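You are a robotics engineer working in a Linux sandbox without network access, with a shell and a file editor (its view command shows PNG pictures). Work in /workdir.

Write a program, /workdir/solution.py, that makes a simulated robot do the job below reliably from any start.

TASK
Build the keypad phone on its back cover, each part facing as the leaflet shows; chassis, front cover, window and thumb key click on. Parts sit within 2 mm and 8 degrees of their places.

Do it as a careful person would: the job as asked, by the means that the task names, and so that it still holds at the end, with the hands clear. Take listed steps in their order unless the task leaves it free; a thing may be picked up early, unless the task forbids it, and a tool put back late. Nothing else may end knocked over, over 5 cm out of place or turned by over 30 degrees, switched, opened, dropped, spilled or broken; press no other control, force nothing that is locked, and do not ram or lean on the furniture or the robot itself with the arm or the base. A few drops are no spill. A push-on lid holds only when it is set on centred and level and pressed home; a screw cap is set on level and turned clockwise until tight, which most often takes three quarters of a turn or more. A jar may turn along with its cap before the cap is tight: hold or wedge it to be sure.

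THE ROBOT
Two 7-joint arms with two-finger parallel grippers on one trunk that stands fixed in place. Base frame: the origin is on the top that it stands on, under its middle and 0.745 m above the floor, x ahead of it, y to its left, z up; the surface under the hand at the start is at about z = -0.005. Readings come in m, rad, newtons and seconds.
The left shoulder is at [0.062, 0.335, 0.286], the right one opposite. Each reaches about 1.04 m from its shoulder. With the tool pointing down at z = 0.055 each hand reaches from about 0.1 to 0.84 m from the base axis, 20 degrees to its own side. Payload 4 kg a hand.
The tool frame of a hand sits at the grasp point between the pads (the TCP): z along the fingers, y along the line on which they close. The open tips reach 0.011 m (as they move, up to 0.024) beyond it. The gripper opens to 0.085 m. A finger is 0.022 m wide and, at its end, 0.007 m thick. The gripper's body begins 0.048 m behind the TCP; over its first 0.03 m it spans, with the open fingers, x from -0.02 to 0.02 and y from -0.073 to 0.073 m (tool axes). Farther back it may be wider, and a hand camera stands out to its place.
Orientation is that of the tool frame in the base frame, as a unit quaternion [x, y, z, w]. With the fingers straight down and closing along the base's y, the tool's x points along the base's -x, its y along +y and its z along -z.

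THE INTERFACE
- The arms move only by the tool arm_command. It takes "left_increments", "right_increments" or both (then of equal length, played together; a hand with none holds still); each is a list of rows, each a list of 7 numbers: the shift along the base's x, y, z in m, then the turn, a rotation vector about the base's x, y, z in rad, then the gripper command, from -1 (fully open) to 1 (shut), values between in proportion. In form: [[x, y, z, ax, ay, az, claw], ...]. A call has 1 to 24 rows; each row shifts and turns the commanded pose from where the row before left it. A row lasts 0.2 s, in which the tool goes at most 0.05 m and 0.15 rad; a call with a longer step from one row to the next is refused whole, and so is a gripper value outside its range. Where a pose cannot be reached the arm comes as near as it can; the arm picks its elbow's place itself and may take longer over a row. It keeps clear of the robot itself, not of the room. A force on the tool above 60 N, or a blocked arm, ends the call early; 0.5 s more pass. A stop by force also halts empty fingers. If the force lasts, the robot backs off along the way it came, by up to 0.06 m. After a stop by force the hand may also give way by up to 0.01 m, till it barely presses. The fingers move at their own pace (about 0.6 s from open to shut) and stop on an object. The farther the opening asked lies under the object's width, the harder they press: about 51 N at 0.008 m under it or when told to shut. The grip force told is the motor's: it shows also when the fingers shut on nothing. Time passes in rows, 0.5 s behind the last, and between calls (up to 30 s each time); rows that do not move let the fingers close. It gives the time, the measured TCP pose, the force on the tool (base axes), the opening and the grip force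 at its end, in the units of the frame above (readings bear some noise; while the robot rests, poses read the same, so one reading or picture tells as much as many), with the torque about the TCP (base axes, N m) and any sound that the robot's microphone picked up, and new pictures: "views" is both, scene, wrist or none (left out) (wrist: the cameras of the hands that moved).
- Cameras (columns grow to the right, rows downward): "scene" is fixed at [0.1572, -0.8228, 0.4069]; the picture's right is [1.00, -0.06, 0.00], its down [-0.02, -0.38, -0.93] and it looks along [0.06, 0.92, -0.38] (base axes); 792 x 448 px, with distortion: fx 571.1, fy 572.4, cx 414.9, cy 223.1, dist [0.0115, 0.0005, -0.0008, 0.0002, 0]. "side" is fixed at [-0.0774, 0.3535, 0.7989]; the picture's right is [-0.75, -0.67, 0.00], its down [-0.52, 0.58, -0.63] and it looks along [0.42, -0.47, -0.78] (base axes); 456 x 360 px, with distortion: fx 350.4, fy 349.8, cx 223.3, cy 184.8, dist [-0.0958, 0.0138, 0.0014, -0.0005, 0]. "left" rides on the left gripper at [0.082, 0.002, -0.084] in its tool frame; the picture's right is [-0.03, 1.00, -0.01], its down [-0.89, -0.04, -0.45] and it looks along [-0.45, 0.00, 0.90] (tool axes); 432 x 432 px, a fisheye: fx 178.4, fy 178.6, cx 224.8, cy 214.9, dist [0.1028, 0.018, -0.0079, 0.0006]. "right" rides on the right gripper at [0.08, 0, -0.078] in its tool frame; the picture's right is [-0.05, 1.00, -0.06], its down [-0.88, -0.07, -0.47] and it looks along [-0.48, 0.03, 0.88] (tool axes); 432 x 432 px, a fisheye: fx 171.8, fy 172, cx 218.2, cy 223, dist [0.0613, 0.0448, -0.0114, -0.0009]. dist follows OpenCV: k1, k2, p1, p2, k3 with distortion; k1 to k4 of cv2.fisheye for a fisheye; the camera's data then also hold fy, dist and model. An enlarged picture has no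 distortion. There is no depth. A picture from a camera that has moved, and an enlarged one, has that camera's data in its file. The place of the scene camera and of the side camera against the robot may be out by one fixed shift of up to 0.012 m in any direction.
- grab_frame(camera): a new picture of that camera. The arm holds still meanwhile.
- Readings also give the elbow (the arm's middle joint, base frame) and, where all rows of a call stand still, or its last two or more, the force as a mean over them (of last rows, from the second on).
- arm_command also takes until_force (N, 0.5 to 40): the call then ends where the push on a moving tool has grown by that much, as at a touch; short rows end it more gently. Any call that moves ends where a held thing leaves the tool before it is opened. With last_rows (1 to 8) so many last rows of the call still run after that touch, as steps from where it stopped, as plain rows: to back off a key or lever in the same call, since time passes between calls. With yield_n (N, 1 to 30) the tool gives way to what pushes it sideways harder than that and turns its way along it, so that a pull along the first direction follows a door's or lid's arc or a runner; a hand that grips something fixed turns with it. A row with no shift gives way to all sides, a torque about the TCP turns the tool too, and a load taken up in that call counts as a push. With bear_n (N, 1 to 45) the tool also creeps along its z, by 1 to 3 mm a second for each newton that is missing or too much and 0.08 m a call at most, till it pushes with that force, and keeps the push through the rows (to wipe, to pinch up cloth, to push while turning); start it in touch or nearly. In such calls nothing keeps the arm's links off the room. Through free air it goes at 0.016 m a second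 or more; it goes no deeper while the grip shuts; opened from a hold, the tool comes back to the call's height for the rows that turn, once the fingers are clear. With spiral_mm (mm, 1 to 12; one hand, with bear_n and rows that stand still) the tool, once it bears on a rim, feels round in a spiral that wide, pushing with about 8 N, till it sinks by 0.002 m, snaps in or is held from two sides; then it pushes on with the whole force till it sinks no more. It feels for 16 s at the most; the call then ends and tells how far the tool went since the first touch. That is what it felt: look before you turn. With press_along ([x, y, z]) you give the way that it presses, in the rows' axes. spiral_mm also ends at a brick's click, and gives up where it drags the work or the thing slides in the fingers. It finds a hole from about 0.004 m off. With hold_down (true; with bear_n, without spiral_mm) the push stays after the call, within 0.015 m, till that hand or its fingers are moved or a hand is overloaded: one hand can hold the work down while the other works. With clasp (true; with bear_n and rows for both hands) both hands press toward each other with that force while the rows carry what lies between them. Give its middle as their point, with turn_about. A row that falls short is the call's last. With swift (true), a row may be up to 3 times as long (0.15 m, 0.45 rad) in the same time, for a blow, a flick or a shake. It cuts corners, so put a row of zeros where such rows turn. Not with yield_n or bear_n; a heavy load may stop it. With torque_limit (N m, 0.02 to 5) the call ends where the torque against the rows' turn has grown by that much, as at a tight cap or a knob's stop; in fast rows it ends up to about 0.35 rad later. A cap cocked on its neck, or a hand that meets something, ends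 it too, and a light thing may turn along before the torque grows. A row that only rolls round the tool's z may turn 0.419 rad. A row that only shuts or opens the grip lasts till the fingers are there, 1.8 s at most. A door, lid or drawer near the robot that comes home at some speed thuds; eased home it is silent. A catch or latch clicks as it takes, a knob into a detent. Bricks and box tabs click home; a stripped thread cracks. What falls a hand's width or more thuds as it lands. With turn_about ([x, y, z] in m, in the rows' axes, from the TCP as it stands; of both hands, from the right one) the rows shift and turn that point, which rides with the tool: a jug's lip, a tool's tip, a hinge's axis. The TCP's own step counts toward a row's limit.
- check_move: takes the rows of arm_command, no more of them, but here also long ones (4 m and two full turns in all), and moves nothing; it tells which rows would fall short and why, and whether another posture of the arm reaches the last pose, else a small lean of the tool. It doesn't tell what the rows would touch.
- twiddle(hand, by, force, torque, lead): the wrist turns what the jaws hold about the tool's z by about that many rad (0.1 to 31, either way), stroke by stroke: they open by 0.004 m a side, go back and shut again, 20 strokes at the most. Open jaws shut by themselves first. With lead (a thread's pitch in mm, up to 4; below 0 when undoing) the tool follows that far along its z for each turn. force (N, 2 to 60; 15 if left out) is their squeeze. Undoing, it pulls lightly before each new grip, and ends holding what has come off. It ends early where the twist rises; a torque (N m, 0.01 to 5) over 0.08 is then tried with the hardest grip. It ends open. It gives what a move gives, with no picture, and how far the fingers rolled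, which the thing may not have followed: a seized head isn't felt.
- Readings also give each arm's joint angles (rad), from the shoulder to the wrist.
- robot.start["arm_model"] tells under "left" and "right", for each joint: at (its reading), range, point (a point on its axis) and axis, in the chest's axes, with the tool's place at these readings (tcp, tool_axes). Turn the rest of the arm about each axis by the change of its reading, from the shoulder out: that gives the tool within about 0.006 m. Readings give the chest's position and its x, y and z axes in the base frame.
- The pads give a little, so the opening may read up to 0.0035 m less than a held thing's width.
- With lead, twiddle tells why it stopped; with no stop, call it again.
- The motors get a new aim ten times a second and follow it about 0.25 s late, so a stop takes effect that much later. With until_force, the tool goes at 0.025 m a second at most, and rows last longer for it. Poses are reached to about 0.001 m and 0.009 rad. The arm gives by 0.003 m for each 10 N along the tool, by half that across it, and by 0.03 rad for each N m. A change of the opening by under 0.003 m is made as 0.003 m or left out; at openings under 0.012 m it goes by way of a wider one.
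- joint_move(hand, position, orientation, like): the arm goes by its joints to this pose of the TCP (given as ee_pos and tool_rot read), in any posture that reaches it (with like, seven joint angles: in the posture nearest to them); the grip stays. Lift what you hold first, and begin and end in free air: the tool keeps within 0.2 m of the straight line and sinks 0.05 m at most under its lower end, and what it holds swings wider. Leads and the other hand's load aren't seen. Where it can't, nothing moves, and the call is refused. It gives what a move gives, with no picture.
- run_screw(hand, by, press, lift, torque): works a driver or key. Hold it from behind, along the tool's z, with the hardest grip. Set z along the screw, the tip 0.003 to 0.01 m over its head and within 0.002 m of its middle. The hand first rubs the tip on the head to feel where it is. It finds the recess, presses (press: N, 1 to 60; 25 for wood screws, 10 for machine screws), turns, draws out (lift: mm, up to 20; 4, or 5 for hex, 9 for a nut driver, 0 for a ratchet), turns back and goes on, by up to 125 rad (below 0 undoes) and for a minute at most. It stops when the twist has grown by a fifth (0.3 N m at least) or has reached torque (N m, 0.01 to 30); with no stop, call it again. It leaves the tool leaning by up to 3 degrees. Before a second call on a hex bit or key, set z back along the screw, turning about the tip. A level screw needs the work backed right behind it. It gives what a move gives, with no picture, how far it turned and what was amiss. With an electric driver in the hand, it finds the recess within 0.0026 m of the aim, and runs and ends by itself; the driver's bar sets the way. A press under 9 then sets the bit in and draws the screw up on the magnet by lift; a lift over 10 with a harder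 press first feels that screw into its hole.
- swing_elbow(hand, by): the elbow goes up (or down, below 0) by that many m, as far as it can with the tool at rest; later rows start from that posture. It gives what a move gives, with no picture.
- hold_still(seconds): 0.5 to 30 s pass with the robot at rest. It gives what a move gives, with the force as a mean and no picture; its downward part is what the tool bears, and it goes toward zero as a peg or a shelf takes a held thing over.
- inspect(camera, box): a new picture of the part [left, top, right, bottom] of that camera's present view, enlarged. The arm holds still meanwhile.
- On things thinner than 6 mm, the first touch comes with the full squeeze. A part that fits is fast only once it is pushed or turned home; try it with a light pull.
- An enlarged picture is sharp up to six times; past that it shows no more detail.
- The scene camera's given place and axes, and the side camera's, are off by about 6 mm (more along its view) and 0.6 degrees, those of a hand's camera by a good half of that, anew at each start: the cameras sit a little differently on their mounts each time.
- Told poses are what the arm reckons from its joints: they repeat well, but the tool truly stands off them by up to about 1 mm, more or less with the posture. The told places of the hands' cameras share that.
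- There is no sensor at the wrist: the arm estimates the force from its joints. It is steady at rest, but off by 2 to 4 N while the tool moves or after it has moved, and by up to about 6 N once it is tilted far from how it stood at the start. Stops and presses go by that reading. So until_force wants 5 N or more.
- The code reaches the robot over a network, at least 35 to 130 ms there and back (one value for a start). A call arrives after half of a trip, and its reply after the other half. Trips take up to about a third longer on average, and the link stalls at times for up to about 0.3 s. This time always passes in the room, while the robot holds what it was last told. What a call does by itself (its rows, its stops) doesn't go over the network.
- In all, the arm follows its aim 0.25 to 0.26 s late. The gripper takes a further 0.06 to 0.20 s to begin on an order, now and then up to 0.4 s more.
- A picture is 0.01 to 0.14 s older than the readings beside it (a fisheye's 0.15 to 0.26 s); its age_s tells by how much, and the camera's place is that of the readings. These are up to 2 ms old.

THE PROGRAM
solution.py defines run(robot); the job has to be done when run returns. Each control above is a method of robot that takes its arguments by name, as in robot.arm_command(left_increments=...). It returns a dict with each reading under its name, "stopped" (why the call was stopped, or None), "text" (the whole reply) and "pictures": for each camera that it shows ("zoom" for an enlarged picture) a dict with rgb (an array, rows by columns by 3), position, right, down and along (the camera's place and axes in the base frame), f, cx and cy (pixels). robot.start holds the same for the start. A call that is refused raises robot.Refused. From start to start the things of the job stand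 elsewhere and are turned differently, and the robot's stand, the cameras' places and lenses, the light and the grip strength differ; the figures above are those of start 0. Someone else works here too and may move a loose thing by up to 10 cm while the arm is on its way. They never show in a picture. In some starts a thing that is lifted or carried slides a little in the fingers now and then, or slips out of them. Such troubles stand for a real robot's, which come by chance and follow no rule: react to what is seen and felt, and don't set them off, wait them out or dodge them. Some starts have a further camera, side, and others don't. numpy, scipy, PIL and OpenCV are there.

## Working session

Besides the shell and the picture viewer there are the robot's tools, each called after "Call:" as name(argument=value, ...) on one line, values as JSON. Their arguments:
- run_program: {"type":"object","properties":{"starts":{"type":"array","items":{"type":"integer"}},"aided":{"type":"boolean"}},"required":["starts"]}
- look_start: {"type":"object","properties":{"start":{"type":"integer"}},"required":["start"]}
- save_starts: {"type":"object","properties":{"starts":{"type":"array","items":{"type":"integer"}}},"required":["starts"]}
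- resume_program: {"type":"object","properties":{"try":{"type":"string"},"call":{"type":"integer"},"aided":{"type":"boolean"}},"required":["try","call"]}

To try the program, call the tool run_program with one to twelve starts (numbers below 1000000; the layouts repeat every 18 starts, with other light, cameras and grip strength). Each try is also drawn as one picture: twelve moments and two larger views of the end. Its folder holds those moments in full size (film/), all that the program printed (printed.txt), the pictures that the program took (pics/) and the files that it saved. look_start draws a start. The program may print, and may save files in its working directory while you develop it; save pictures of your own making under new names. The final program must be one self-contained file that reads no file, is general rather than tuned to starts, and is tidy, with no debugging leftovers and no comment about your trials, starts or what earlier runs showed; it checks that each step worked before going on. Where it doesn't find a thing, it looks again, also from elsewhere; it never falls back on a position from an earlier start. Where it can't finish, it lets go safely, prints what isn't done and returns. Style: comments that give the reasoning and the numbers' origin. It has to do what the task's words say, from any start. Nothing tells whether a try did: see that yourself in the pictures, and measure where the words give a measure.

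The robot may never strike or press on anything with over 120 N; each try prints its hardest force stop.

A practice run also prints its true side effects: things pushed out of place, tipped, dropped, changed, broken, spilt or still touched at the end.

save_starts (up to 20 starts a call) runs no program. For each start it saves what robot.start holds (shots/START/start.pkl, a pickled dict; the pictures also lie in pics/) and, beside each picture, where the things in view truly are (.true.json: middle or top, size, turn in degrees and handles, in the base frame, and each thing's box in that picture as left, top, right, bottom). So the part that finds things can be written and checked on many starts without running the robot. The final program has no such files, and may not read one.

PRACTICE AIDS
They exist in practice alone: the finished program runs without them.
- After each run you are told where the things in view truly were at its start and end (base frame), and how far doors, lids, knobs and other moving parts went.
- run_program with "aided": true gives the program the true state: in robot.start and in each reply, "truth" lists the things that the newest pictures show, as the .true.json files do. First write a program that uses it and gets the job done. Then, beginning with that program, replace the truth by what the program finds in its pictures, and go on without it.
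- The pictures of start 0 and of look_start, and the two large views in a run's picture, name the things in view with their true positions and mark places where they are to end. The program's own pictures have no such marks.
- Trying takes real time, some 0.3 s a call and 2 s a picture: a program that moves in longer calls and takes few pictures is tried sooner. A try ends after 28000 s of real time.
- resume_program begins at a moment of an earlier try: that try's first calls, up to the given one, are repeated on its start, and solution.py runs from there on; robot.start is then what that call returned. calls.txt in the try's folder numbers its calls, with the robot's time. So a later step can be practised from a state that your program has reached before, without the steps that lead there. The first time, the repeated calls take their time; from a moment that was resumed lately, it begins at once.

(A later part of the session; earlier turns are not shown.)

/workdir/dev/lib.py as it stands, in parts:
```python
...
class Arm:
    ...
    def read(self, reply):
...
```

Call:
run_program(starts=[4,9,12])

```text
start 4: the program ran to its end; ended at 745 s after 571 calls; force stops 0; side effects: none; picture: runs/017_start4/film.png
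truly, at the start (base frame, m): phone battery middle [0.389, 0.164, 0.01], turned -92.0 degrees; loudspeaker middle [0.353, 0.236, 0.003], turned -72.0 degrees; camera module middle [0.37, 0.291, 0.01], turned -84.0 degrees; buzzer motor middle [0.395, -0.058, 0.002], turned -105.0 degrees; earpiece middle [0.393, -0.121, 0.002], turned -100.0 degrees; main board middle [0.287, -0.067, 0.009], turned -76.0 degrees; screen module middle [0.258, -0.157, 0.009], turned -74.0 degrees; keypad middle [0.342, -0.153, 0.011], turned -84.0 degrees; chassis middle [0.24, 0.312, 0.006], turned -104.0 degrees; front cover middle [0.257, 0.176, 0.005], turned 97.0 degrees; screen window middle [0.272, -0.241, 0.008], turned -89.0 degrees; thumb key middle [0.37, -0.214, 0.002], turned 46.0 degrees; keypad phone leaflet middle [0.548, 0.035, 0.121], turned -87.0 degrees; back cover middle [0.304, 0.038, 0.003], turned -84.0 degrees; blue small plug middle [0.229, 0.423, -0.001], turned 162.0 degrees; green round plug middle [0.271, 0.479, 0.0], turned -174.0 degrees
truly, at the end (base frame, m): phone battery middle [0.278, 0.035, 0.005], turned -85.0 degrees; loudspeaker middle [0.325, 0.039, 0.005], turned -68.0 degrees; camera module middle [0.349, 0.041, 0.005], turned -85.0 degrees; buzzer motor middle [0.351, 0.055, 0.015], turned 171.0 degrees; earpiece middle [0.353, 0.032, 0.015], turned -85.0 degrees; main board middle [0.294, 0.037, 0.014], turned -85.0 degrees; screen module middle [0.319, 0.039, 0.017], turned -85.0 degrees; keypad middle [0.269, 0.035, 0.02], turned -85.0 degrees; chassis middle [0.304, 0.038, 0.011], turned -85.0 degrees; front cover middle [0.304, 0.038, 0.017], turned -85.0 degrees; screen window middle [0.319, 0.039, 0.023], turned -85.0 degrees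; thumb key middle [0.281, 0.036, 0.024], turned 51.0 degrees
board: stopped in row 1 (right hand): the held thing left the tool; the commanded pose is now the measured one
The phone is built.

start 9: the program ran to its end; ended at 875 s after 669 calls; force stops 0; side effects: none; picture: runs/017_start9/film.png
truly, at the start (base frame, m): phone battery middle [0.417, 0.017, 0.013], turned -78.0 degrees; loudspeaker middle [0.362, 0.13, 0.005], turned -66.0 degrees; camera module middle [0.4, 0.143, 0.013], turned -87.0 degrees; buzzer motor middle [0.374, -0.234, 0.005], turned -84.0 degrees; earpiece middle [0.409, -0.21, 0.006], turned -52.0 degrees; main board middle [0.303, -0.214, 0.012], turned -86.0 degrees; screen module middle [0.28, -0.292, 0.011], turned -92.0 degrees; keypad middle [0.359, -0.284, 0.014], turned -87.0 degrees; chassis middle [0.301, 0.06, 0.009], turned -94.0 degrees; front cover middle [0.284, 0.248, 0.003], turned -80.0 degrees; screen window middle [0.273, -0.365, 0.01], turned -90.0 degrees; thumb key middle [0.406, -0.301, 0.004], turned 107.0 degrees; keypad phone leaflet middle [0.57, -0.104, 0.121], turned -85.0 degrees; back cover middle [0.325, -0.1, 0.006], turned -87.0 degrees; green round plug middle [0.311, 0.342, 0.003], turned -177.0 degrees
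truly, at the end (base frame, m): phone battery middle [0.3, -0.101, 0.008], turned -87.0 degrees; loudspeaker middle [0.345, -0.099, 0.007], turned -60.0 degrees; camera module middle [0.369, -0.098, 0.007], turned -87.0 degrees; buzzer motor middle [0.372, -0.085, 0.017], turned -169.0 degrees; earpiece middle [0.373, -0.107, 0.017], turned -87.0 degrees; main board middle [0.316, -0.1, 0.017], turned -87.0 degrees; screen module middle [0.34, -0.099, 0.019], turned -87.0 degrees; keypad middle [0.291, -0.101, 0.022], turned -87.0 degrees; chassis middle [0.325, -0.1, 0.014], turned -87.0 degrees; front cover middle [0.325, -0.1, 0.02], turned -87.0 degrees; screen window middle [0.34, -0.099, 0.025], turned -88.0 degrees; thumb key middle [0.303, -0.101, 0.026], turned 125.0 degrees
camera: it has slid in the fingers
keypad: the fingers closed to 38.9 mm instead of 40.6
The phone is built.

start 12: the program ran to its end; ended at 892 s after 655 calls; force stops 0; side effects: none; picture: runs/017_start12/film.png
truly, at the start (base frame, m): phone battery middle [0.173, 0.164, 0.005], turned -44.0 degrees; loudspeaker middle [0.138, 0.197, -0.002], turned -33.0 degrees; camera module middle [0.074, 0.252, 0.005], turned -46.0 degrees; buzzer motor middle [0.272, 0.035, -0.002], turned -60.0 degrees; earpiece middle [0.298, 0.007, -0.002], turned -46.0 degrees; main board middle [0.254, -0.073, 0.004], turned -59.0 degrees; screen module middle [0.277, -0.138, 0.003], turned -43.0 degrees; keypad middle [0.329, -0.102, 0.006], turned -46.0 degrees; chassis middle [0.029, 0.183, 0.001], turned -35.0 degrees; front cover middle [0.1, 0.087, 0.0], turned -52.0 degrees; screen window middle [0.312, -0.212, 0.003], turned -48.0 degrees; thumb key middle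 [0.368, -0.035, -0.003], turned 70.0 degrees; keypad phone leaflet middle [0.409, 0.177, 0.132], turned -44.0 degrees; back cover middle [0.176, 0.019, -0.002], turned -46.0 degrees
truly, at the end (base frame, m): phone battery middle [0.157, 0.002, 0.0], turned -46.0 degrees; loudspeaker middle [0.191, 0.033, 0.0], turned 16.0 degrees; camera module middle [0.207, 0.051, 0.0], turned -136.0 degrees; main board middle [0.169, 0.013, 0.009], turned -46.0 degrees; screen module middle [0.186, 0.03, 0.012], turned -46.0 degrees; keypad middle [0.151, -0.004, 0.015], turned -46.0 degrees; chassis middle [0.176, 0.019, 0.007], turned -46.0 degrees; front cover middle [0.176, 0.019, 0.012], turned -46.0 degrees; screen window middle [0.187, 0.03, 0.018], turned -46.0 degrees; thumb key middle [0.159, 0.004, 0.019], turned 99.0 degrees
The phone is built.
```

```bash
cd /workdir && cp -r dev/src dev/src_017 && cat > dev/summ.py <<'E'
import sys,glob,re
num=lambda s:[float(x) for x in re.findall(r'(?<![#\w])-?\d+\.?\d*',s)]
for d in sorted(glob.glob('/workdir/runs/%s*'%sys.argv[1])):
    print('###',d.split('/')[-1]); part=''; nw=0; pressed=False
    for l in open(d+'/log.txt'):
        l=re.sub(r' +',' ',l.strip()); w=l.split(); n=num(l); bad=False
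        if l.startswith('=='):
            if nw: print(' ',part,': no way x',nw)
            part=l[3:].split(' t=')[0]; nw=0
        elif l.startswith('no way'): nw+=1
        elif w[0]=='cover': bad=min(n[13:21])<.4
        elif w[0]=='spot': bad=len(n)<3 or n[0]<.18; l=l[:60]
        elif l.startswith('look phone'): bad=n[0]<.4 or max(map(abs,n[1:4]))>1.3
        elif w[0]=='look': bad=n[3]<.32 or abs(n[0]-n[4])+abs(n[1]-n[5])>12
        elif w[0]=='grasp': bad=n[0]>2 or w[2]!='seat'
        elif w[0]=='there': bad=n[0]<.42 or max(map(abs,n[1:4]))>.8
        elif w[0]=='grip': bad=abs(n[0]-n[1])>.7 or max(map(abs,n[2:5]))>.8
        elif w[0]=='held': bad=n[0]<.4 or (n[7]>1.12*n[0] and n[8]>.5) or max(map(abs,n[1:4]))>.7
        elif w[0]=='phone': bad=n[0]<.4 or max(map(abs,n[1:4]))>1
        elif w[0]=='lower': bad=max(abs(n[0]),abs(n[1]))>1.1 or n[2]>(1.7 if part in('chassis','front cover','window','thumb key') else .8) or n[2]<-1.2
        elif w[0]=='off': bad=n[0]<.35 or n[-2]>.8 or n[-1]>(1.6 if w[1] in('chassis','front','window','thumb') else .9)
        elif w[0]=='press': bad=w[-1]!='True' or n[5]>40
        elif w[0]=='!!': bad=w[1]!='snap'; l=l[:110]
        elif w[0]=='TROUBLE': bad=True; l=l[:80]
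        elif w[0] not in('ARM','mat'): bad=True
        if bad: print(' ',part,':',l[:150].replace('-0. ','0 ').replace(' 0. ',' 0 '))
    print('  snaps',open(d+'/log.txt').read().count('!! snap'),l)
E
python3 dev/summ.py 017; sed -n '/== front/,$p' runs/017_start12/log.txt | grep -v "held\|spot" | cut -c1-120
```

```text
### 017_start12
  camera : grasp 10.6 seat room 4 hold [ 8.94 0 27.46] yaw,lean [134.34 30.01]
  camera : lower [-0.04 0.46 1.35] behind 3.9 [-0.3 -2.1 9.6] gap 12.1
  camera : no way x 17
  speaker : lower [-0.31 0.4 1.44] behind 4.5 [-2.1 -0.6 11.8] gap 20.1
  earpiece : grasp 2.2 seat room 4 hold [-7.65 0 27.74] yaw,lean [43.62 10. ]
  buzzer : there 0.38 [-0.1 0.4 0 0 0 0. ] #32
  buzzer : no way x 2
  screen : lower [ 0.24 -1.24 -0.12] behind 4.7 [-0.2 1.1 10.3] gap 38.4
  front cover : phone 0.51 [ 1.2 -2. 0 0. 0 0 ] #58
  front cover : look phone 0.57 [-1.1 0.4 1.5 0.4 0 0. ] #60
  window : off window 0.41 [ 0 -0.1 1.5 -0.5 -0.3 0 ] [0.14 1.76]
  thumb key : look thumb key [387.31 -70.68 -1.18] 0.18 [389. -73.8 -0.2 -27.3 -5.3 0.5] #69
  snaps 4 == end t=945
### 017_start4
  camera : held 0.65 [ 0.2 0 0.1 0 -0.1 0 ] slid 0.75 0.7 [-0.1 0 0. 0 -3.4 0 ]
  speaker : lower [-0.08 -0.47 1.7 ] behind 4.4 [-1.1 2.6 12.6] gap 20.8
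  board : !! None stopped in row 1 (right hand): the held thing left the tool; the commanded pose is now the measured on
  board : TROUBLE board stopped in row 1 (right hand): the held thing left the tool; the c
  snaps 4 == end t=781
### 017_start9
  camera : held 0.66 [ 0.2 -0.1 0.1 0 -0.2 0 ] slid 0.80 0.6 [ 0 0 -0.1 0 -3.5 0 ]
  camera : TROUBLE camera it has slid in the fingers
  camera : aside [ 361.36 -149.94 29.22] 3.4536010915004955 [ 0.96 0.91 -0.04 1.34 -0.02 0.93 2.11]
  camera : off camera 0.31 [-0.1 0.2 0.1 0.1 0 -0.2] [0.21 0.08]
  speaker : lower [0.6 0.15 1.06] behind 3.7 [-1.6 2.9 9. ] gap 20.5
  speaker : off camera 0.30 [-0.2 0.1 0.2 0 0.2 -0.3] [0.29 0.19]
  battery : off camera 0.32 [-0.3 0 0.3 0 0.2 -0.3] [0.29 0.28]
  earpiece : sides [np.float32(4.0455313), np.float32(5.055771)] #29
  earpiece : grasp -0.8 turn room 4 hold [-9.41 0 20.21] yaw,lean [37.48 9.95]
  earpiece : aside [296.26 -7.48 24.27] 63.44974524625336 [-0.19 1.17 -0.67 2.08 -0.87 0.46 2.69]
  keypad : grip 38.9 of 40.6 [ 0.1 -0.9 -1.8 0 0.1 -0.1] [-1.1 0.1 3.4]
  keypad : TROUBLE keypad the fingers closed to 38.9 mm instead of 40.6
  front cover : off front cover 0.34 [0 0 0.5 -0.3 0.1 0 ] [0.08 0.78]
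  window : off window 0.52 [ 0.5 0 1.6 -0.4 0.2 -0.2] [0.59 1.79]
  snaps 4 == end t=861
== front cover t=647
ARM right
 look front cover [99.94 86.59 -1.18] 0.32 [ 99.3  86.9  -5.5   0.   -0.1 -52.4] #55
 grasp 0.9 seat room 4 hold [ 0.    0.   22.74] yaw,lean [-142.38    0.11]
  there 0.71 [ 0.1  0.2 -0.  -0.   0.   0.1] #56
  grip 52.9 of 52.8 [-0.3 -0.4 -0.5 -0.   0.3  0.1] [-1.2  0.9 -0.1]
  phone 0.51 [ 1.2 -2.   0.   0.   0.  -0. ] #58
  lower [-0.22  1.08  0.96] behind 4.1 [-0.8  0.8 11. ] gap 52.9
  look phone 0.57 [-1.1  0.4  1.5  0.4  0.   0. ] #60
   off front cover 0.36 [-0.   0.2  0.2 -0.4 -0.1 -0.1] [0.41 0.68]
   !! snap None [172.   16.   41.1] [-0.5 -2.  28.9]
  press [-0.39  0.91 -0.88] [-2.7 -2.6 27.5] True
  look phone 0.62 [ 0.   0.6 -0.2 -0.2  0.1  0. ] #61
   off front cover 0.40 [-0.  -0.3  0.1  0.3 -0.2 -0.1] [0.44 0.51]
== window t=741
 look window [ 311.8  -211.95   -1.18] 0.64 [ 312.2 -211.9    1.8   -0.1    0.   132.3] #62
 grasp 0.0 seat room 4 hold [ 0.    0.   22.64] yaw,lean [42.28  0.08]
  there 0.74 [ 0.2 -0.4  0.  -0.   0.   0.1] #63
  grip 40.5 of 40.2 [ 0.2 -0.5  0.  -0.1 -0.  -0.2] [-0.2  1.4  1.2]
  phone 0.67 [ 0.2  0.1  0.1 -0.1  0.  -0.1] #65
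  lower [-0.06  0.02  0.99] behind 3.6 [-0.4 -1.2  9.3] gap 40.5
  look phone 0.72 [-0.9 -0.2  0.  -0.  -0.   0.1] #67
   off window 0.41 [ 0.  -0.1  1.5 -0.5 -0.3  0. ] [0.14 1.76]
   !! snap None [187.1  31.4  42.2] [-4.2 -4.1 38.9]
  press [ 0.19  1.26 -0.45] [-3.1 -5.8 38.8] True
  look phone 0.71 [ 0.7 -0.2  0.1 -0.1 -0.1 -0.1] #68
   off window 0.43 [ 0.1 -0.3  0.6 -0.7 -0.   0.1] [0.32 0.88]
== thumb key t=845
 look thumb key [387.31 -70.68  -1.18] 0.18 [389.  -73.8  -0.2 -27.3  -5.3   0.5] #69
mat [-104.93 -294.36  128.88  267.19]
 look thumb key [366.54 -33.08  -1.18] 0.45 [367.6 -34.8  -5.6   0.   -0.    0. ] #70
 grasp 0.1 seat room 4 hold [-0.   -0.   25.11] yaw,lean [15.    0.01]
  there 0.67 [ 0.8  0.6  0.   0.  -0.  -0. ] #71
  grip 12.4 of 12.6 [-0.2 -0.2 -0.2 -0.1 -0.  -0.3] [1.  0.9 1.1]
  phone 0.73 [-0.3  0.2  0.1 -0.  -0.   0.2] #73
   !! snap None [160.    3.4  41.3] [0.4 1.4 2.6]
  lower [-0.17 -0.2  -0.91] behind 3.7 [-0.1  0.   8.2] gap 12.4
  look phone 0.54 [-0.6 -0.8  0.6  0.1 -0.1 -0.7] #75
   off thumb key 0.46 [-0.2  0.  -0.7  0.  -0.1 -0. ] [ 0.23 -0.69]
== end t=945
```

View /workdir/runs/017_start12/film.png

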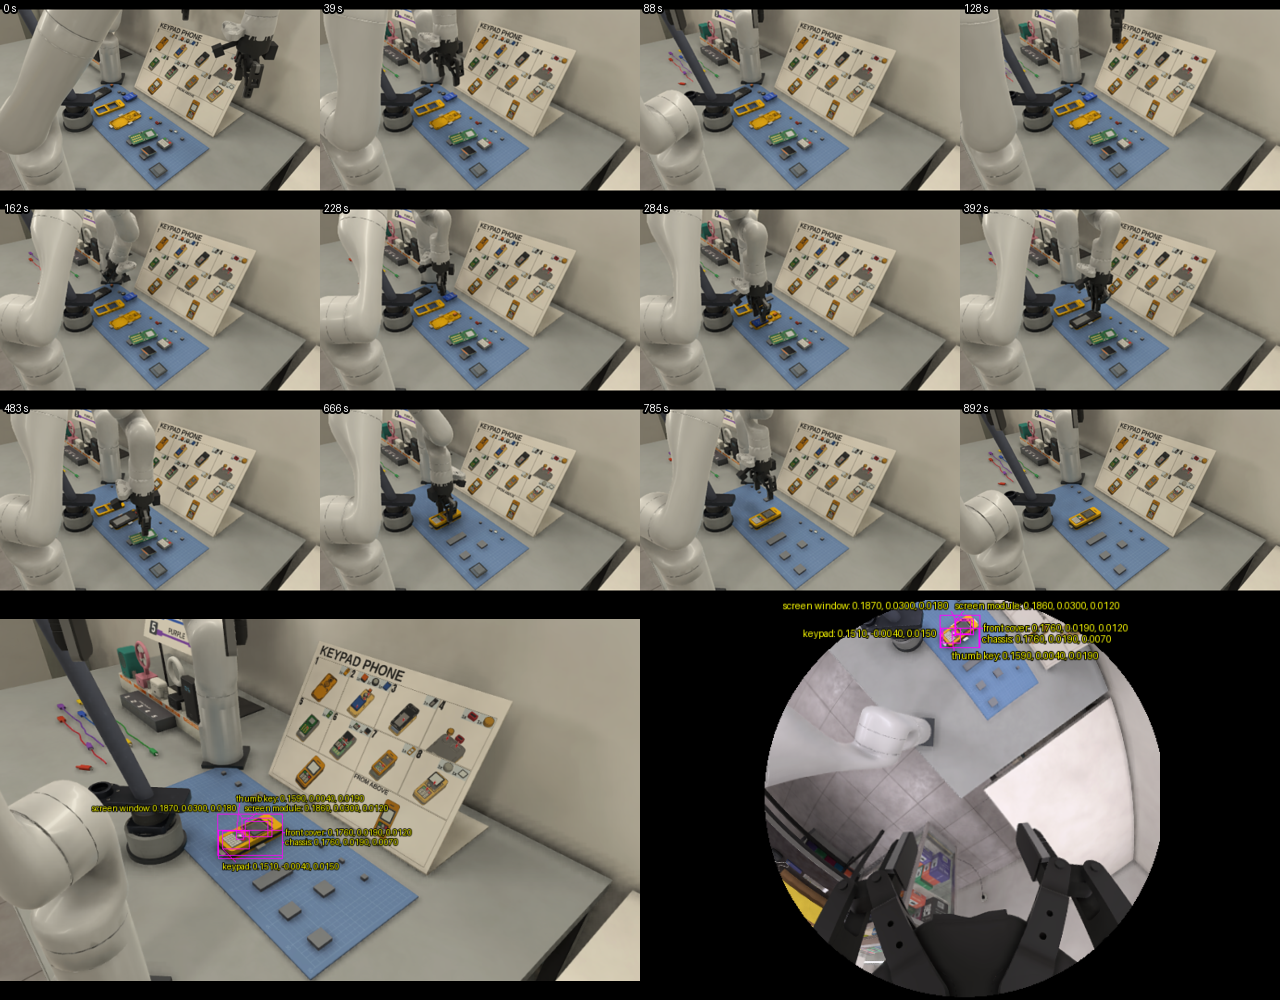

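```bash
cd /workdir && ls dev dev/src && wc -l dev/src/*.py
```

```text
dev:
ba.py
base0.py
build.sh
calib.pkl
calib_all.py
collect.py
colours.pkl
data.py
debug.py
ed.py
label.py
labels.pkl
layouts.py
lib.py
mont.py
ortho.py
pin_test.py
probe.py
py
refine.py
show.py
spot_test.py
src
src_017
stats_.py
summ.py
trial1.py

dev/src:
00_head.py
10_models.py
15_shape.py
20_view.py
30_fit.py
35_spot.py
40_calibrate.py
45_grasp.py
50_arm.py
60_bench.py
70_build.py
   84 dev/src/00_head.py
   86 dev/src/10_models.py
  144 dev/src/15_shape.py
   42 dev/src/20_view.py
  160 dev/src/30_fit.py
  205 dev/src/35_spot.py
   54 dev/src/40_calibrate.py
   71 dev/src/45_grasp.py
  190 dev/src/50_arm.py
  300 dev/src/60_bench.py
  338 dev/src/70_build.py
 1674 total
```

```bash
cd /workdir && cat dev/src/00_head.py dev/src/10_models.py dev/src/15_shape.py
```

```text
"""Build the keypad phone on its back cover.

Lengths are in mm and poses are 4 x 4 matrices in the base frame; metres appear
only where the robot is called.
"""
import contextlib
import itertools
from collections import Counter, namedtuple

import cv2
import numpy as np
from scipy.spatial.transform import Rotation


# ------------------------------------------------------------------ poses

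def shift(x=0.0, y=0.0, z=0.0):
    pose = np.eye(4)
    pose[:3, 3] = x, y, z
    return pose


def turn(x=0.0, y=0.0, z=0.0):
    """The pose of a rotation vector."""
    pose = np.eye(4)
    pose[:3, :3] = cv2.Rodrigues(np.array([x, y, z], float))[0]
    return pose


def nudge(six):
    """The pose of three shifts and a rotation vector."""
    return shift(*six[:3]) @ turn(*six[3:6])


def inv(pose):
    return np.linalg.inv(pose)


def apply(pose, points):
    return np.asarray(points, float) @ pose[:3, :3].T + pose[:3, 3]


def rotvec(pose):
    return Rotation.from_matrix(pose[:3, :3]).as_rotvec()


def placed(pose, point):
    """The same orientation at another point."""
    pose = pose.copy()
    pose[:3, 3] = point
    return pose


def heading(pose):
    return np.arctan2(pose[1, 0], pose[0, 0])


def tilt(pose):
    """The angle between a part's top side and the vertical."""
    return np.arccos(np.clip(pose[2, 2], -1, 1))


def wrap(angle, period=2 * np.pi):
    return (angle + period / 2) % period - period / 2


def norm(vectors):
    return np.linalg.norm(vectors, axis=-1)


def unit(vectors):
    return vectors / np.maximum(norm(vectors), 1e-9)[..., None]


def ring(point, radius):
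    angles = np.arange(8) * np.pi / 4
    return point + radius * np.stack([np.cos(angles), np.sin(angles), 0 * angles], axis=1)


UP = np.array([0.0, 0.0, 1.0])
# Fingers straight down, closing along y, the hand camera on the robot's side.
DOWN = np.diag([-1.0, 1.0, -1.0, 1.0])


# ------------------------------------------------------------------ shapes

Slab = namedtuple("Slab", "colour w h z0 z1 x y r kind")


def box(colour, w, h, z0, z1, x=0.0, y=0.0, r=0.0):
    """A prism on a w x h rectangle with corners of radius r."""
    return Slab(colour, w, h, z0, z1, x, y, r, "solid")


def disc(colour, d, z0, z1, x=0.0, y=0.0):
    return box(colour, d, d, z0, z1, x, y, d / 2)


def cut(*args, **kwargs):
    """A hollow in the solids listed before it."""
    return box(*args, **kwargs)._replace(kind="cut")


def mark(colour, w, h, z, x=0.0, y=0.0, r=0.0):
    """A flat patch of another colour on a face at height z."""
    return Slab(colour, w, h, z, z, x, y, r, "mark")


def dot(colour, d, z, x=0.0, y=0.0):
    return mark(colour, d, d, z, x, y, d / 2)


SHAPES = {
    "back cover": [
        box("yellow", 52, 118, 0, 4.9, r=8), cut("yellow", 48, 114, 1.8, 4.9, r=6), dot("black", 8, 1.8, y=44),
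        *[dot("black", 1.3, 1.8, 6.6 * np.cos(a), 20 + 6.6 * np.sin(a)) for a in np.radians(range(0, 360, 20))]],
    "camera": [box("black", 12, 12, 0.4, 6, r=1.2), box("orange", 12, 12, 6, 7, r=1.2)],
    "speaker": [disc("black", 20, 0.4, 4.7), disc("steel", 12.8, 6.85, 6.9)],
    "battery": [box("blue", 36, 54, 0.5, 7.5, r=1.5), *[mark("gold", 4, 5.6, 7.5, x, 24.2) for x in (-6, 0, 6)]],
    "chassis": [box("black", 52, 118, 0, 7, r=8), mark("steel", 30, 60, 7, y=-18)],
    "buzzer": [disc("brass", 12, 0, 5.5), disc("gold", 10.9, 5.95, 6)],
    "earpiece": [box("red", 14, 9, 0.4, 6, r=1.5), mark("black", 10, 4, 6)],
    "board": [
        box("green", 44, 92, 0, 3, r=1.5), mark("steel", 24.8, 23.3, 3, y=25.8), mark("black", 16.4, 3.5, 3, y=8.9),
        *[dot("gold", 5.7, 3, x, -10.2 - 6.94 * row) for x in (-10.66, 0, 10.66) for row in range(5)]],
    "screen": [
        box("steel", 38, 40, 0.3, 4.1, r=1), mark("glass", 35, 32, 4.1, y=2.5), mark("orange", 22, 4.5, 4.1, y=-17)],
    "keypad": [
        box("grey", 40, 40, 0.5, 4, r=1.5), box("grey", 35.6, 35.6, 4, 7, r=2), disc("white", 5, 7, 8.7, y=11.2),
        mark("green", 8.4, 8.4, 7, -12, 11.2), mark("red", 8.4, 8.4, 7, 12, 11.2),
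        *[mark("white", 10.1, 4.7, 7, x, 2.16 - 5.49 * row) for x in (-11.2, 0, 11.2) for row in range(4)]],
    "front cover": [
        box("yellow", 52, 118, 0, 9.5, r=8), mark("black", 16, 2.4, 9.5, y=47),
        box("black", 43, 45, 9.5, 11.3, y=15), cut("black", 40.6, 42.6, 9.5, 11.3, y=15),
        cut("yellow", 34.8, 36.8, 7.5, 9.5, y=15, r=1.5), cut("yellow", 37.2, 37.2, 7.5, 9.5, y=-33, r=2.5),
        cut("yellow", 48, 114, 0, 7.5, r=6)],
    "window": [box("black", 39.6, 41.6, 0.8, 2.4, r=1.4), mark("clear", 33, 35, 2.4, r=0.8)],
    "thumb key": [disc("steel", 12.4, 0, 3.9)],
}

# The four stops that hold the back cover mirror the room, so they count only as hiding what is behind them.
STOPS = [*[box("unseen", 9.6, 18, 0, 7, x=x) for x in (-30.8, 30.8)],
         *[box("unseen", 18, 9.6, 0, 7, y=y) for y in (-63.8, 63.8)]]

# The lips round the small parts' seats, which hide their lower halves.
LIPS = {"back cover": [box("yellow", 16, 16, 1.8, 4.8, y=44, r=2), cut("yellow", 13.4, 13.4, 1.8, 4.8, y=44, r=1.2),
                       disc("yellow", 24, 1.8, 4.8, y=20), cut("yellow", 21.4, 21.4, 1.8, 4.8, y=20, r=10.7)],
        "chassis": [box("black", 17.6, 12.6, 7, 9.5, 9, 47, r=2), disc("black", 15.5, 7, 9.5, -13, 47)]}

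# seat: where the part's underside belongs, in the back cover's axes; period: the turn in degrees after
# which it looks the same (0 if round); tips: how far over its underside the fingertips must stay to clear
# the lips round its seat; press: the spot on its top that takes a fingertip; clicks: whether it snaps on.
Part = namedtuple("Part", "seat period tips press clicks")
PARTS = {      # in the leaflet's order
    "back cover": Part((0, 0, 0), 360, 0, None, False),
    "camera": Part((0, 44, 1.8), 90, 3.3, (0, 0, 7), False),
    "speaker": Part((0, 20, 1.8), 0, 1.8, (0, 0, 6.9), False),
    "battery": Part((0, -25.4, 1.8), 360, 3.5, (0, 0, 7.5), False),
    "chassis": Part((0, 0, 5), 360, 3, (0, 0, 7), True),
    "earpiece": Part((9, 47, 12), 180, 2.8, (0, 0, 6), False),
    "buzzer": Part((-13, 47, 12), 0, 2.5, (0, 0, 6), False),
    "board": Part((0, -9, 12), 360, 0.8, (0, 0, 3), False),
    "keypad": Part((0, -33, 15), 360, 1.2, (0, -5, 7), False),
    "screen": Part((0, 15, 15), 360, 1.2, (0, 0, 4.1), False),
    "front cover": Part((0, 0, 12), 360, 2.5, (0, -5, 11.3), True),
    "window": Part((0, 15, 21.5), 180, 0.4, (0, 0, 2.4), True),
    "thumb key": Part((0, -21.8, 22), 0, 1, (0, 0, 4.6), True),
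}


def tip_reach(gap):
    """How far the fingertips stand beyond the TCP: they swing on 57.5 mm links,
    from 10.6 mm when open to 23.8 mm when shut."""
    return np.sqrt(57.5 ** 2 - (gap / 2 - 5.6) ** 2) - 33.4


# One finger in its own axes: x outward from the gripping face, y from the tip toward the palm,
# z toward the camera. The short pieces stand for the tip's rounded corners.
FINGER = [box("pad", 5, 32.3, -11, 11, 4.1, 21.15), box("rubber", 1.5, 32.3, -11, 11, 0.85, 21.15),
          box("pad", 5, 4, -10, 10, 4.1, 4.05), box("rubber", 1.5, 4, -10, 10, 0.85, 4.05),
          box("unseen", 6.5, 3, -9, 7, 3.35, 1.5), box("unseen", 14, 30, -8, 8, 13.6, 25)]

# Typical look of each material in the hand cameras.
RGB = {"yellow": (178, 130, 30), "black": (52, 52, 54), "orange": (180, 98, 35), "steel": (145, 146, 147),
       "blue": (52, 72, 150), "gold": (190, 160, 60), "red": (148, 42, 45), "green": (48, 108, 60),
       "glass": (39, 41, 42), "grey": (80, 84, 85), "white": (170, 168, 164), "clear": (84, 96, 100),
       "brass": (125, 95, 25), "rubber": (28, 28, 30), "pad": (100, 100, 104), "unseen": (30, 30, 30),
       "ground": (85, 130, 155)}
GLARE = {"blue": [(140, 150, 215)], "gold": [(250, 230, 95), (255, 250, 160), (255, 250, 205)],
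         "steel": [(205, 205, 205), (255, 255, 255)]}
MATERIALS = list(RGB)
GROUND, UNSEEN = MATERIALS.index("ground"), MATERIALS.index("unseen")
PALETTE = np.array(list(RGB.values()), float)

Hits = namedtuple("Hits", "depth material upright face")


def outside(slab, points):
    """Distance of points from a slab's outline, seen from above; negative inside."""
    beyond = np.abs(points[..., :2] - (slab.x, slab.y)) - (slab.w / 2 - slab.r, slab.h / 2 - slab.r)
    return norm(np.maximum(beyond, 0)) + np.minimum(beyond.max(-1), 0) - slab.r


def outline(slab):
    """Points along a slab's outline, with their outward normals."""
    half = np.array([slab.w, slab.h]) / 2 - slab.r
    spacing = np.clip((slab.w + slab.h) / 30, 0.7, 2.0) * (1.5 if slab.kind == "mark" else 1)
    points, normals = [], []
    corners = half * [(1, 1), (-1, 1), (-1, -1), (1, -1)]
    for k in range(4):
        count = int(round(norm(corners[k] - corners[k - 1]) / spacing))
        bend = int(round(slab.r * np.pi / 2 / spacing))
        stops = [(corners[k - 1] + (corners[k] - corners[k - 1]) * (i + 0.5) / count, k) for i in range(count)]
        stops += [(corners[k], k + (i + 0.5) / bend) for i in range(bend)]
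        for centre, quarter in stops:
            normals.append([np.cos(quarter * np.pi / 2), np.sin(quarter * np.pi / 2), 0])
            points.append([*(centre + (slab.x, slab.y)), 0] + slab.r * np.array(normals[-1]))
    return np.reshape(points, (-1, 3)), np.reshape(normals, (-1, 3))


class Shape:
    """Slabs at their true size: their edges, and what a ray meets first."""

    def __init__(self, slabs, scale=1.0):
        self.slabs = [Slab(s.colour, *(scale * np.array(s[1:-1], float)), s.kind) for s in slabs]
        self.body = self.slabs[0]
        self.height = max(s.z1 for s in self.slabs)
        self.radius = np.hypot(self.body.w / 2 - self.body.r, self.body.h / 2 - self.body.r) + self.body.r
        self.middle = np.array([self.body.x, self.body.y, self.height / 2])
        self.round = self.body.r > 0.49 * self.body.w
        self.small = self.radius < 15
        rims = []
        for slab in self.slabs:
            points, normals = outline(slab)
            for z, cap in ((slab.z1, 1), (slab.z0, -1))[:1 if slab.kind == "mark" else 2]:
                cap = cap if slab.kind == "solid" else 0
                rims.append(np.c_[points + (0, 0, z), normals, np.cross(normals, UP), np.full(len(points), cap)])
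        if self.small and not self.round:      # it may lie on its side, where its corners make half of the outline
            for x, y, z in itertools.product((-1, 1), (-1, 1), np.arange(1, self.height - 0.5, 0.7)):
                corner = np.array([x, y]) * (np.array([self.body.w, self.body.h]) / 2 - 0.2 * self.body.r)
                rims.append([[*corner, z, x, y, 0, *UP, 0]])
        rims = np.concatenate(rims)
        self.points, self.normals, self.tangents, self.caps = rims[:, :3], rims[:, 3:6], rims[:, 6:9], rims[:, 9]

    @staticmethod
    def span(slab, origins, rays):
        """Where rays enter and leave a slab, and whether they do so by its sides."""
        count = 4 if slab.r == 0 else 8 if slab.r < 1.6 else 32
        angles = np.arange(count) * 2 * np.pi / count
        sides = np.stack([np.cos(angles), np.sin(angles), 0 * angles], axis=1)
        reach = np.abs(sides) @ (slab.w / 2 - slab.r, slab.h / 2 - slab.r, 0) + slab.r + sides @ (slab.x, slab.y, 0)
        planes = np.vstack([sides, (0, 0, 1), (0, 0, -1)]).T
        rate = rays @ planes
        rate[rate == 0] = 1e-12
        depth = (np.r_[reach, slab.z1, -slab.z0] - origins @ planes) / rate
        entries, exits = np.where(rate < 0, depth, -np.inf), np.where(rate > 0, depth, np.inf)
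        near, far = entries.max(1), exits.min(1)
        miss = near >= far
        near[miss] = far[miss] = np.inf
        return near, far, entries.argmax(1) < count, exits.argmin(1) < count

    def cast(self, origins, rays):
        spans = {i: self.span(s, origins, rays) for i, s in enumerate(self.slabs) if s.kind != "mark"}
        depth, face = np.full(len(rays), np.inf), np.full(len(rays), -1)
        upright = np.zeros(len(rays), bool)
        for i, (near, far, near_side, far_side) in spans.items():
            at, side = (near, near_side) if self.slabs[i].kind == "solid" else (far, far_side)
            filled = np.zeros(len(rays), bool)
            for j, (start, end, _, _) in spans.items():
                filled[(start < at + 0.01) & (at + 0.01 < end)] = self.slabs[j].kind == "solid"
            first = filled & (at < depth)
            depth[first], face[first], upright[first] = at[first], i, side[first]
        flat = np.flatnonzero((face >= 0) & ~upright)
        spots = np.broadcast_to(origins, rays.shape)[flat] + rays[flat] * depth[flat, None]
        for i, slab in enumerate(self.slabs):
            if slab.kind == "mark":
                face[flat[(np.abs(spots[:, 2] - slab.z1) < 0.6) & (outside(slab, spots) < 0)]] = i
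        materials = np.array([MATERIALS.index(s.colour) for s in self.slabs] + [GROUND])
        return Hits(depth, materials[face], upright, face)


def cast(things, origins, rays):
    """What rays meet first among (shape, pose) pairs; faces of later things count from 100 up."""
    best = None
    for k, (shape, pose) in enumerate(things):
        back = inv(pose)
        hits = shape.cast(apply(back, origins), rays @ back[:3, :3].T)
        hits = hits._replace(face=hits.face + 100 * k)
        best = hits if best is None else Hits(*(np.where(hits.depth < best.depth, a, b) for a, b in zip(hits, best)))
    return best


def paint(hits, ground=RGB["ground"]):
    """The colours to expect; the light comes from above, so sides are darker."""
    colours = PALETTE[hits.material] * np.where(hits.upright, 0.55, 1)[:, None]
    return np.where((hits.material == GROUND)[:, None], ground, colours)


FINGER_SHAPE = Shape(FINGER)
LINKAGE_SHAPE = Shape([box("unseen", 44, 150, -60, 0)])


def finger_poses(gap):
    """The fingers in the tool frame; one is the other's mirror image."""
    return [np.array([[0, 0, 1, 0], [sign, 0, 0, sign * gap / 2], [0, -1, 0, tip_reach(gap)], [0, 0, 0, 1]])
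            for sign in (1, -1)]


def hand_things(view):
    """The fingers and their linkage, which hide part of a hand camera's picture."""
    return [*[(FINGER_SHAPE, view.tool @ pose) for pose in finger_poses(view.gap)],
            (LINKAGE_SHAPE, view.tool @ shift(z=tip_reach(view.gap) - 38))]
```

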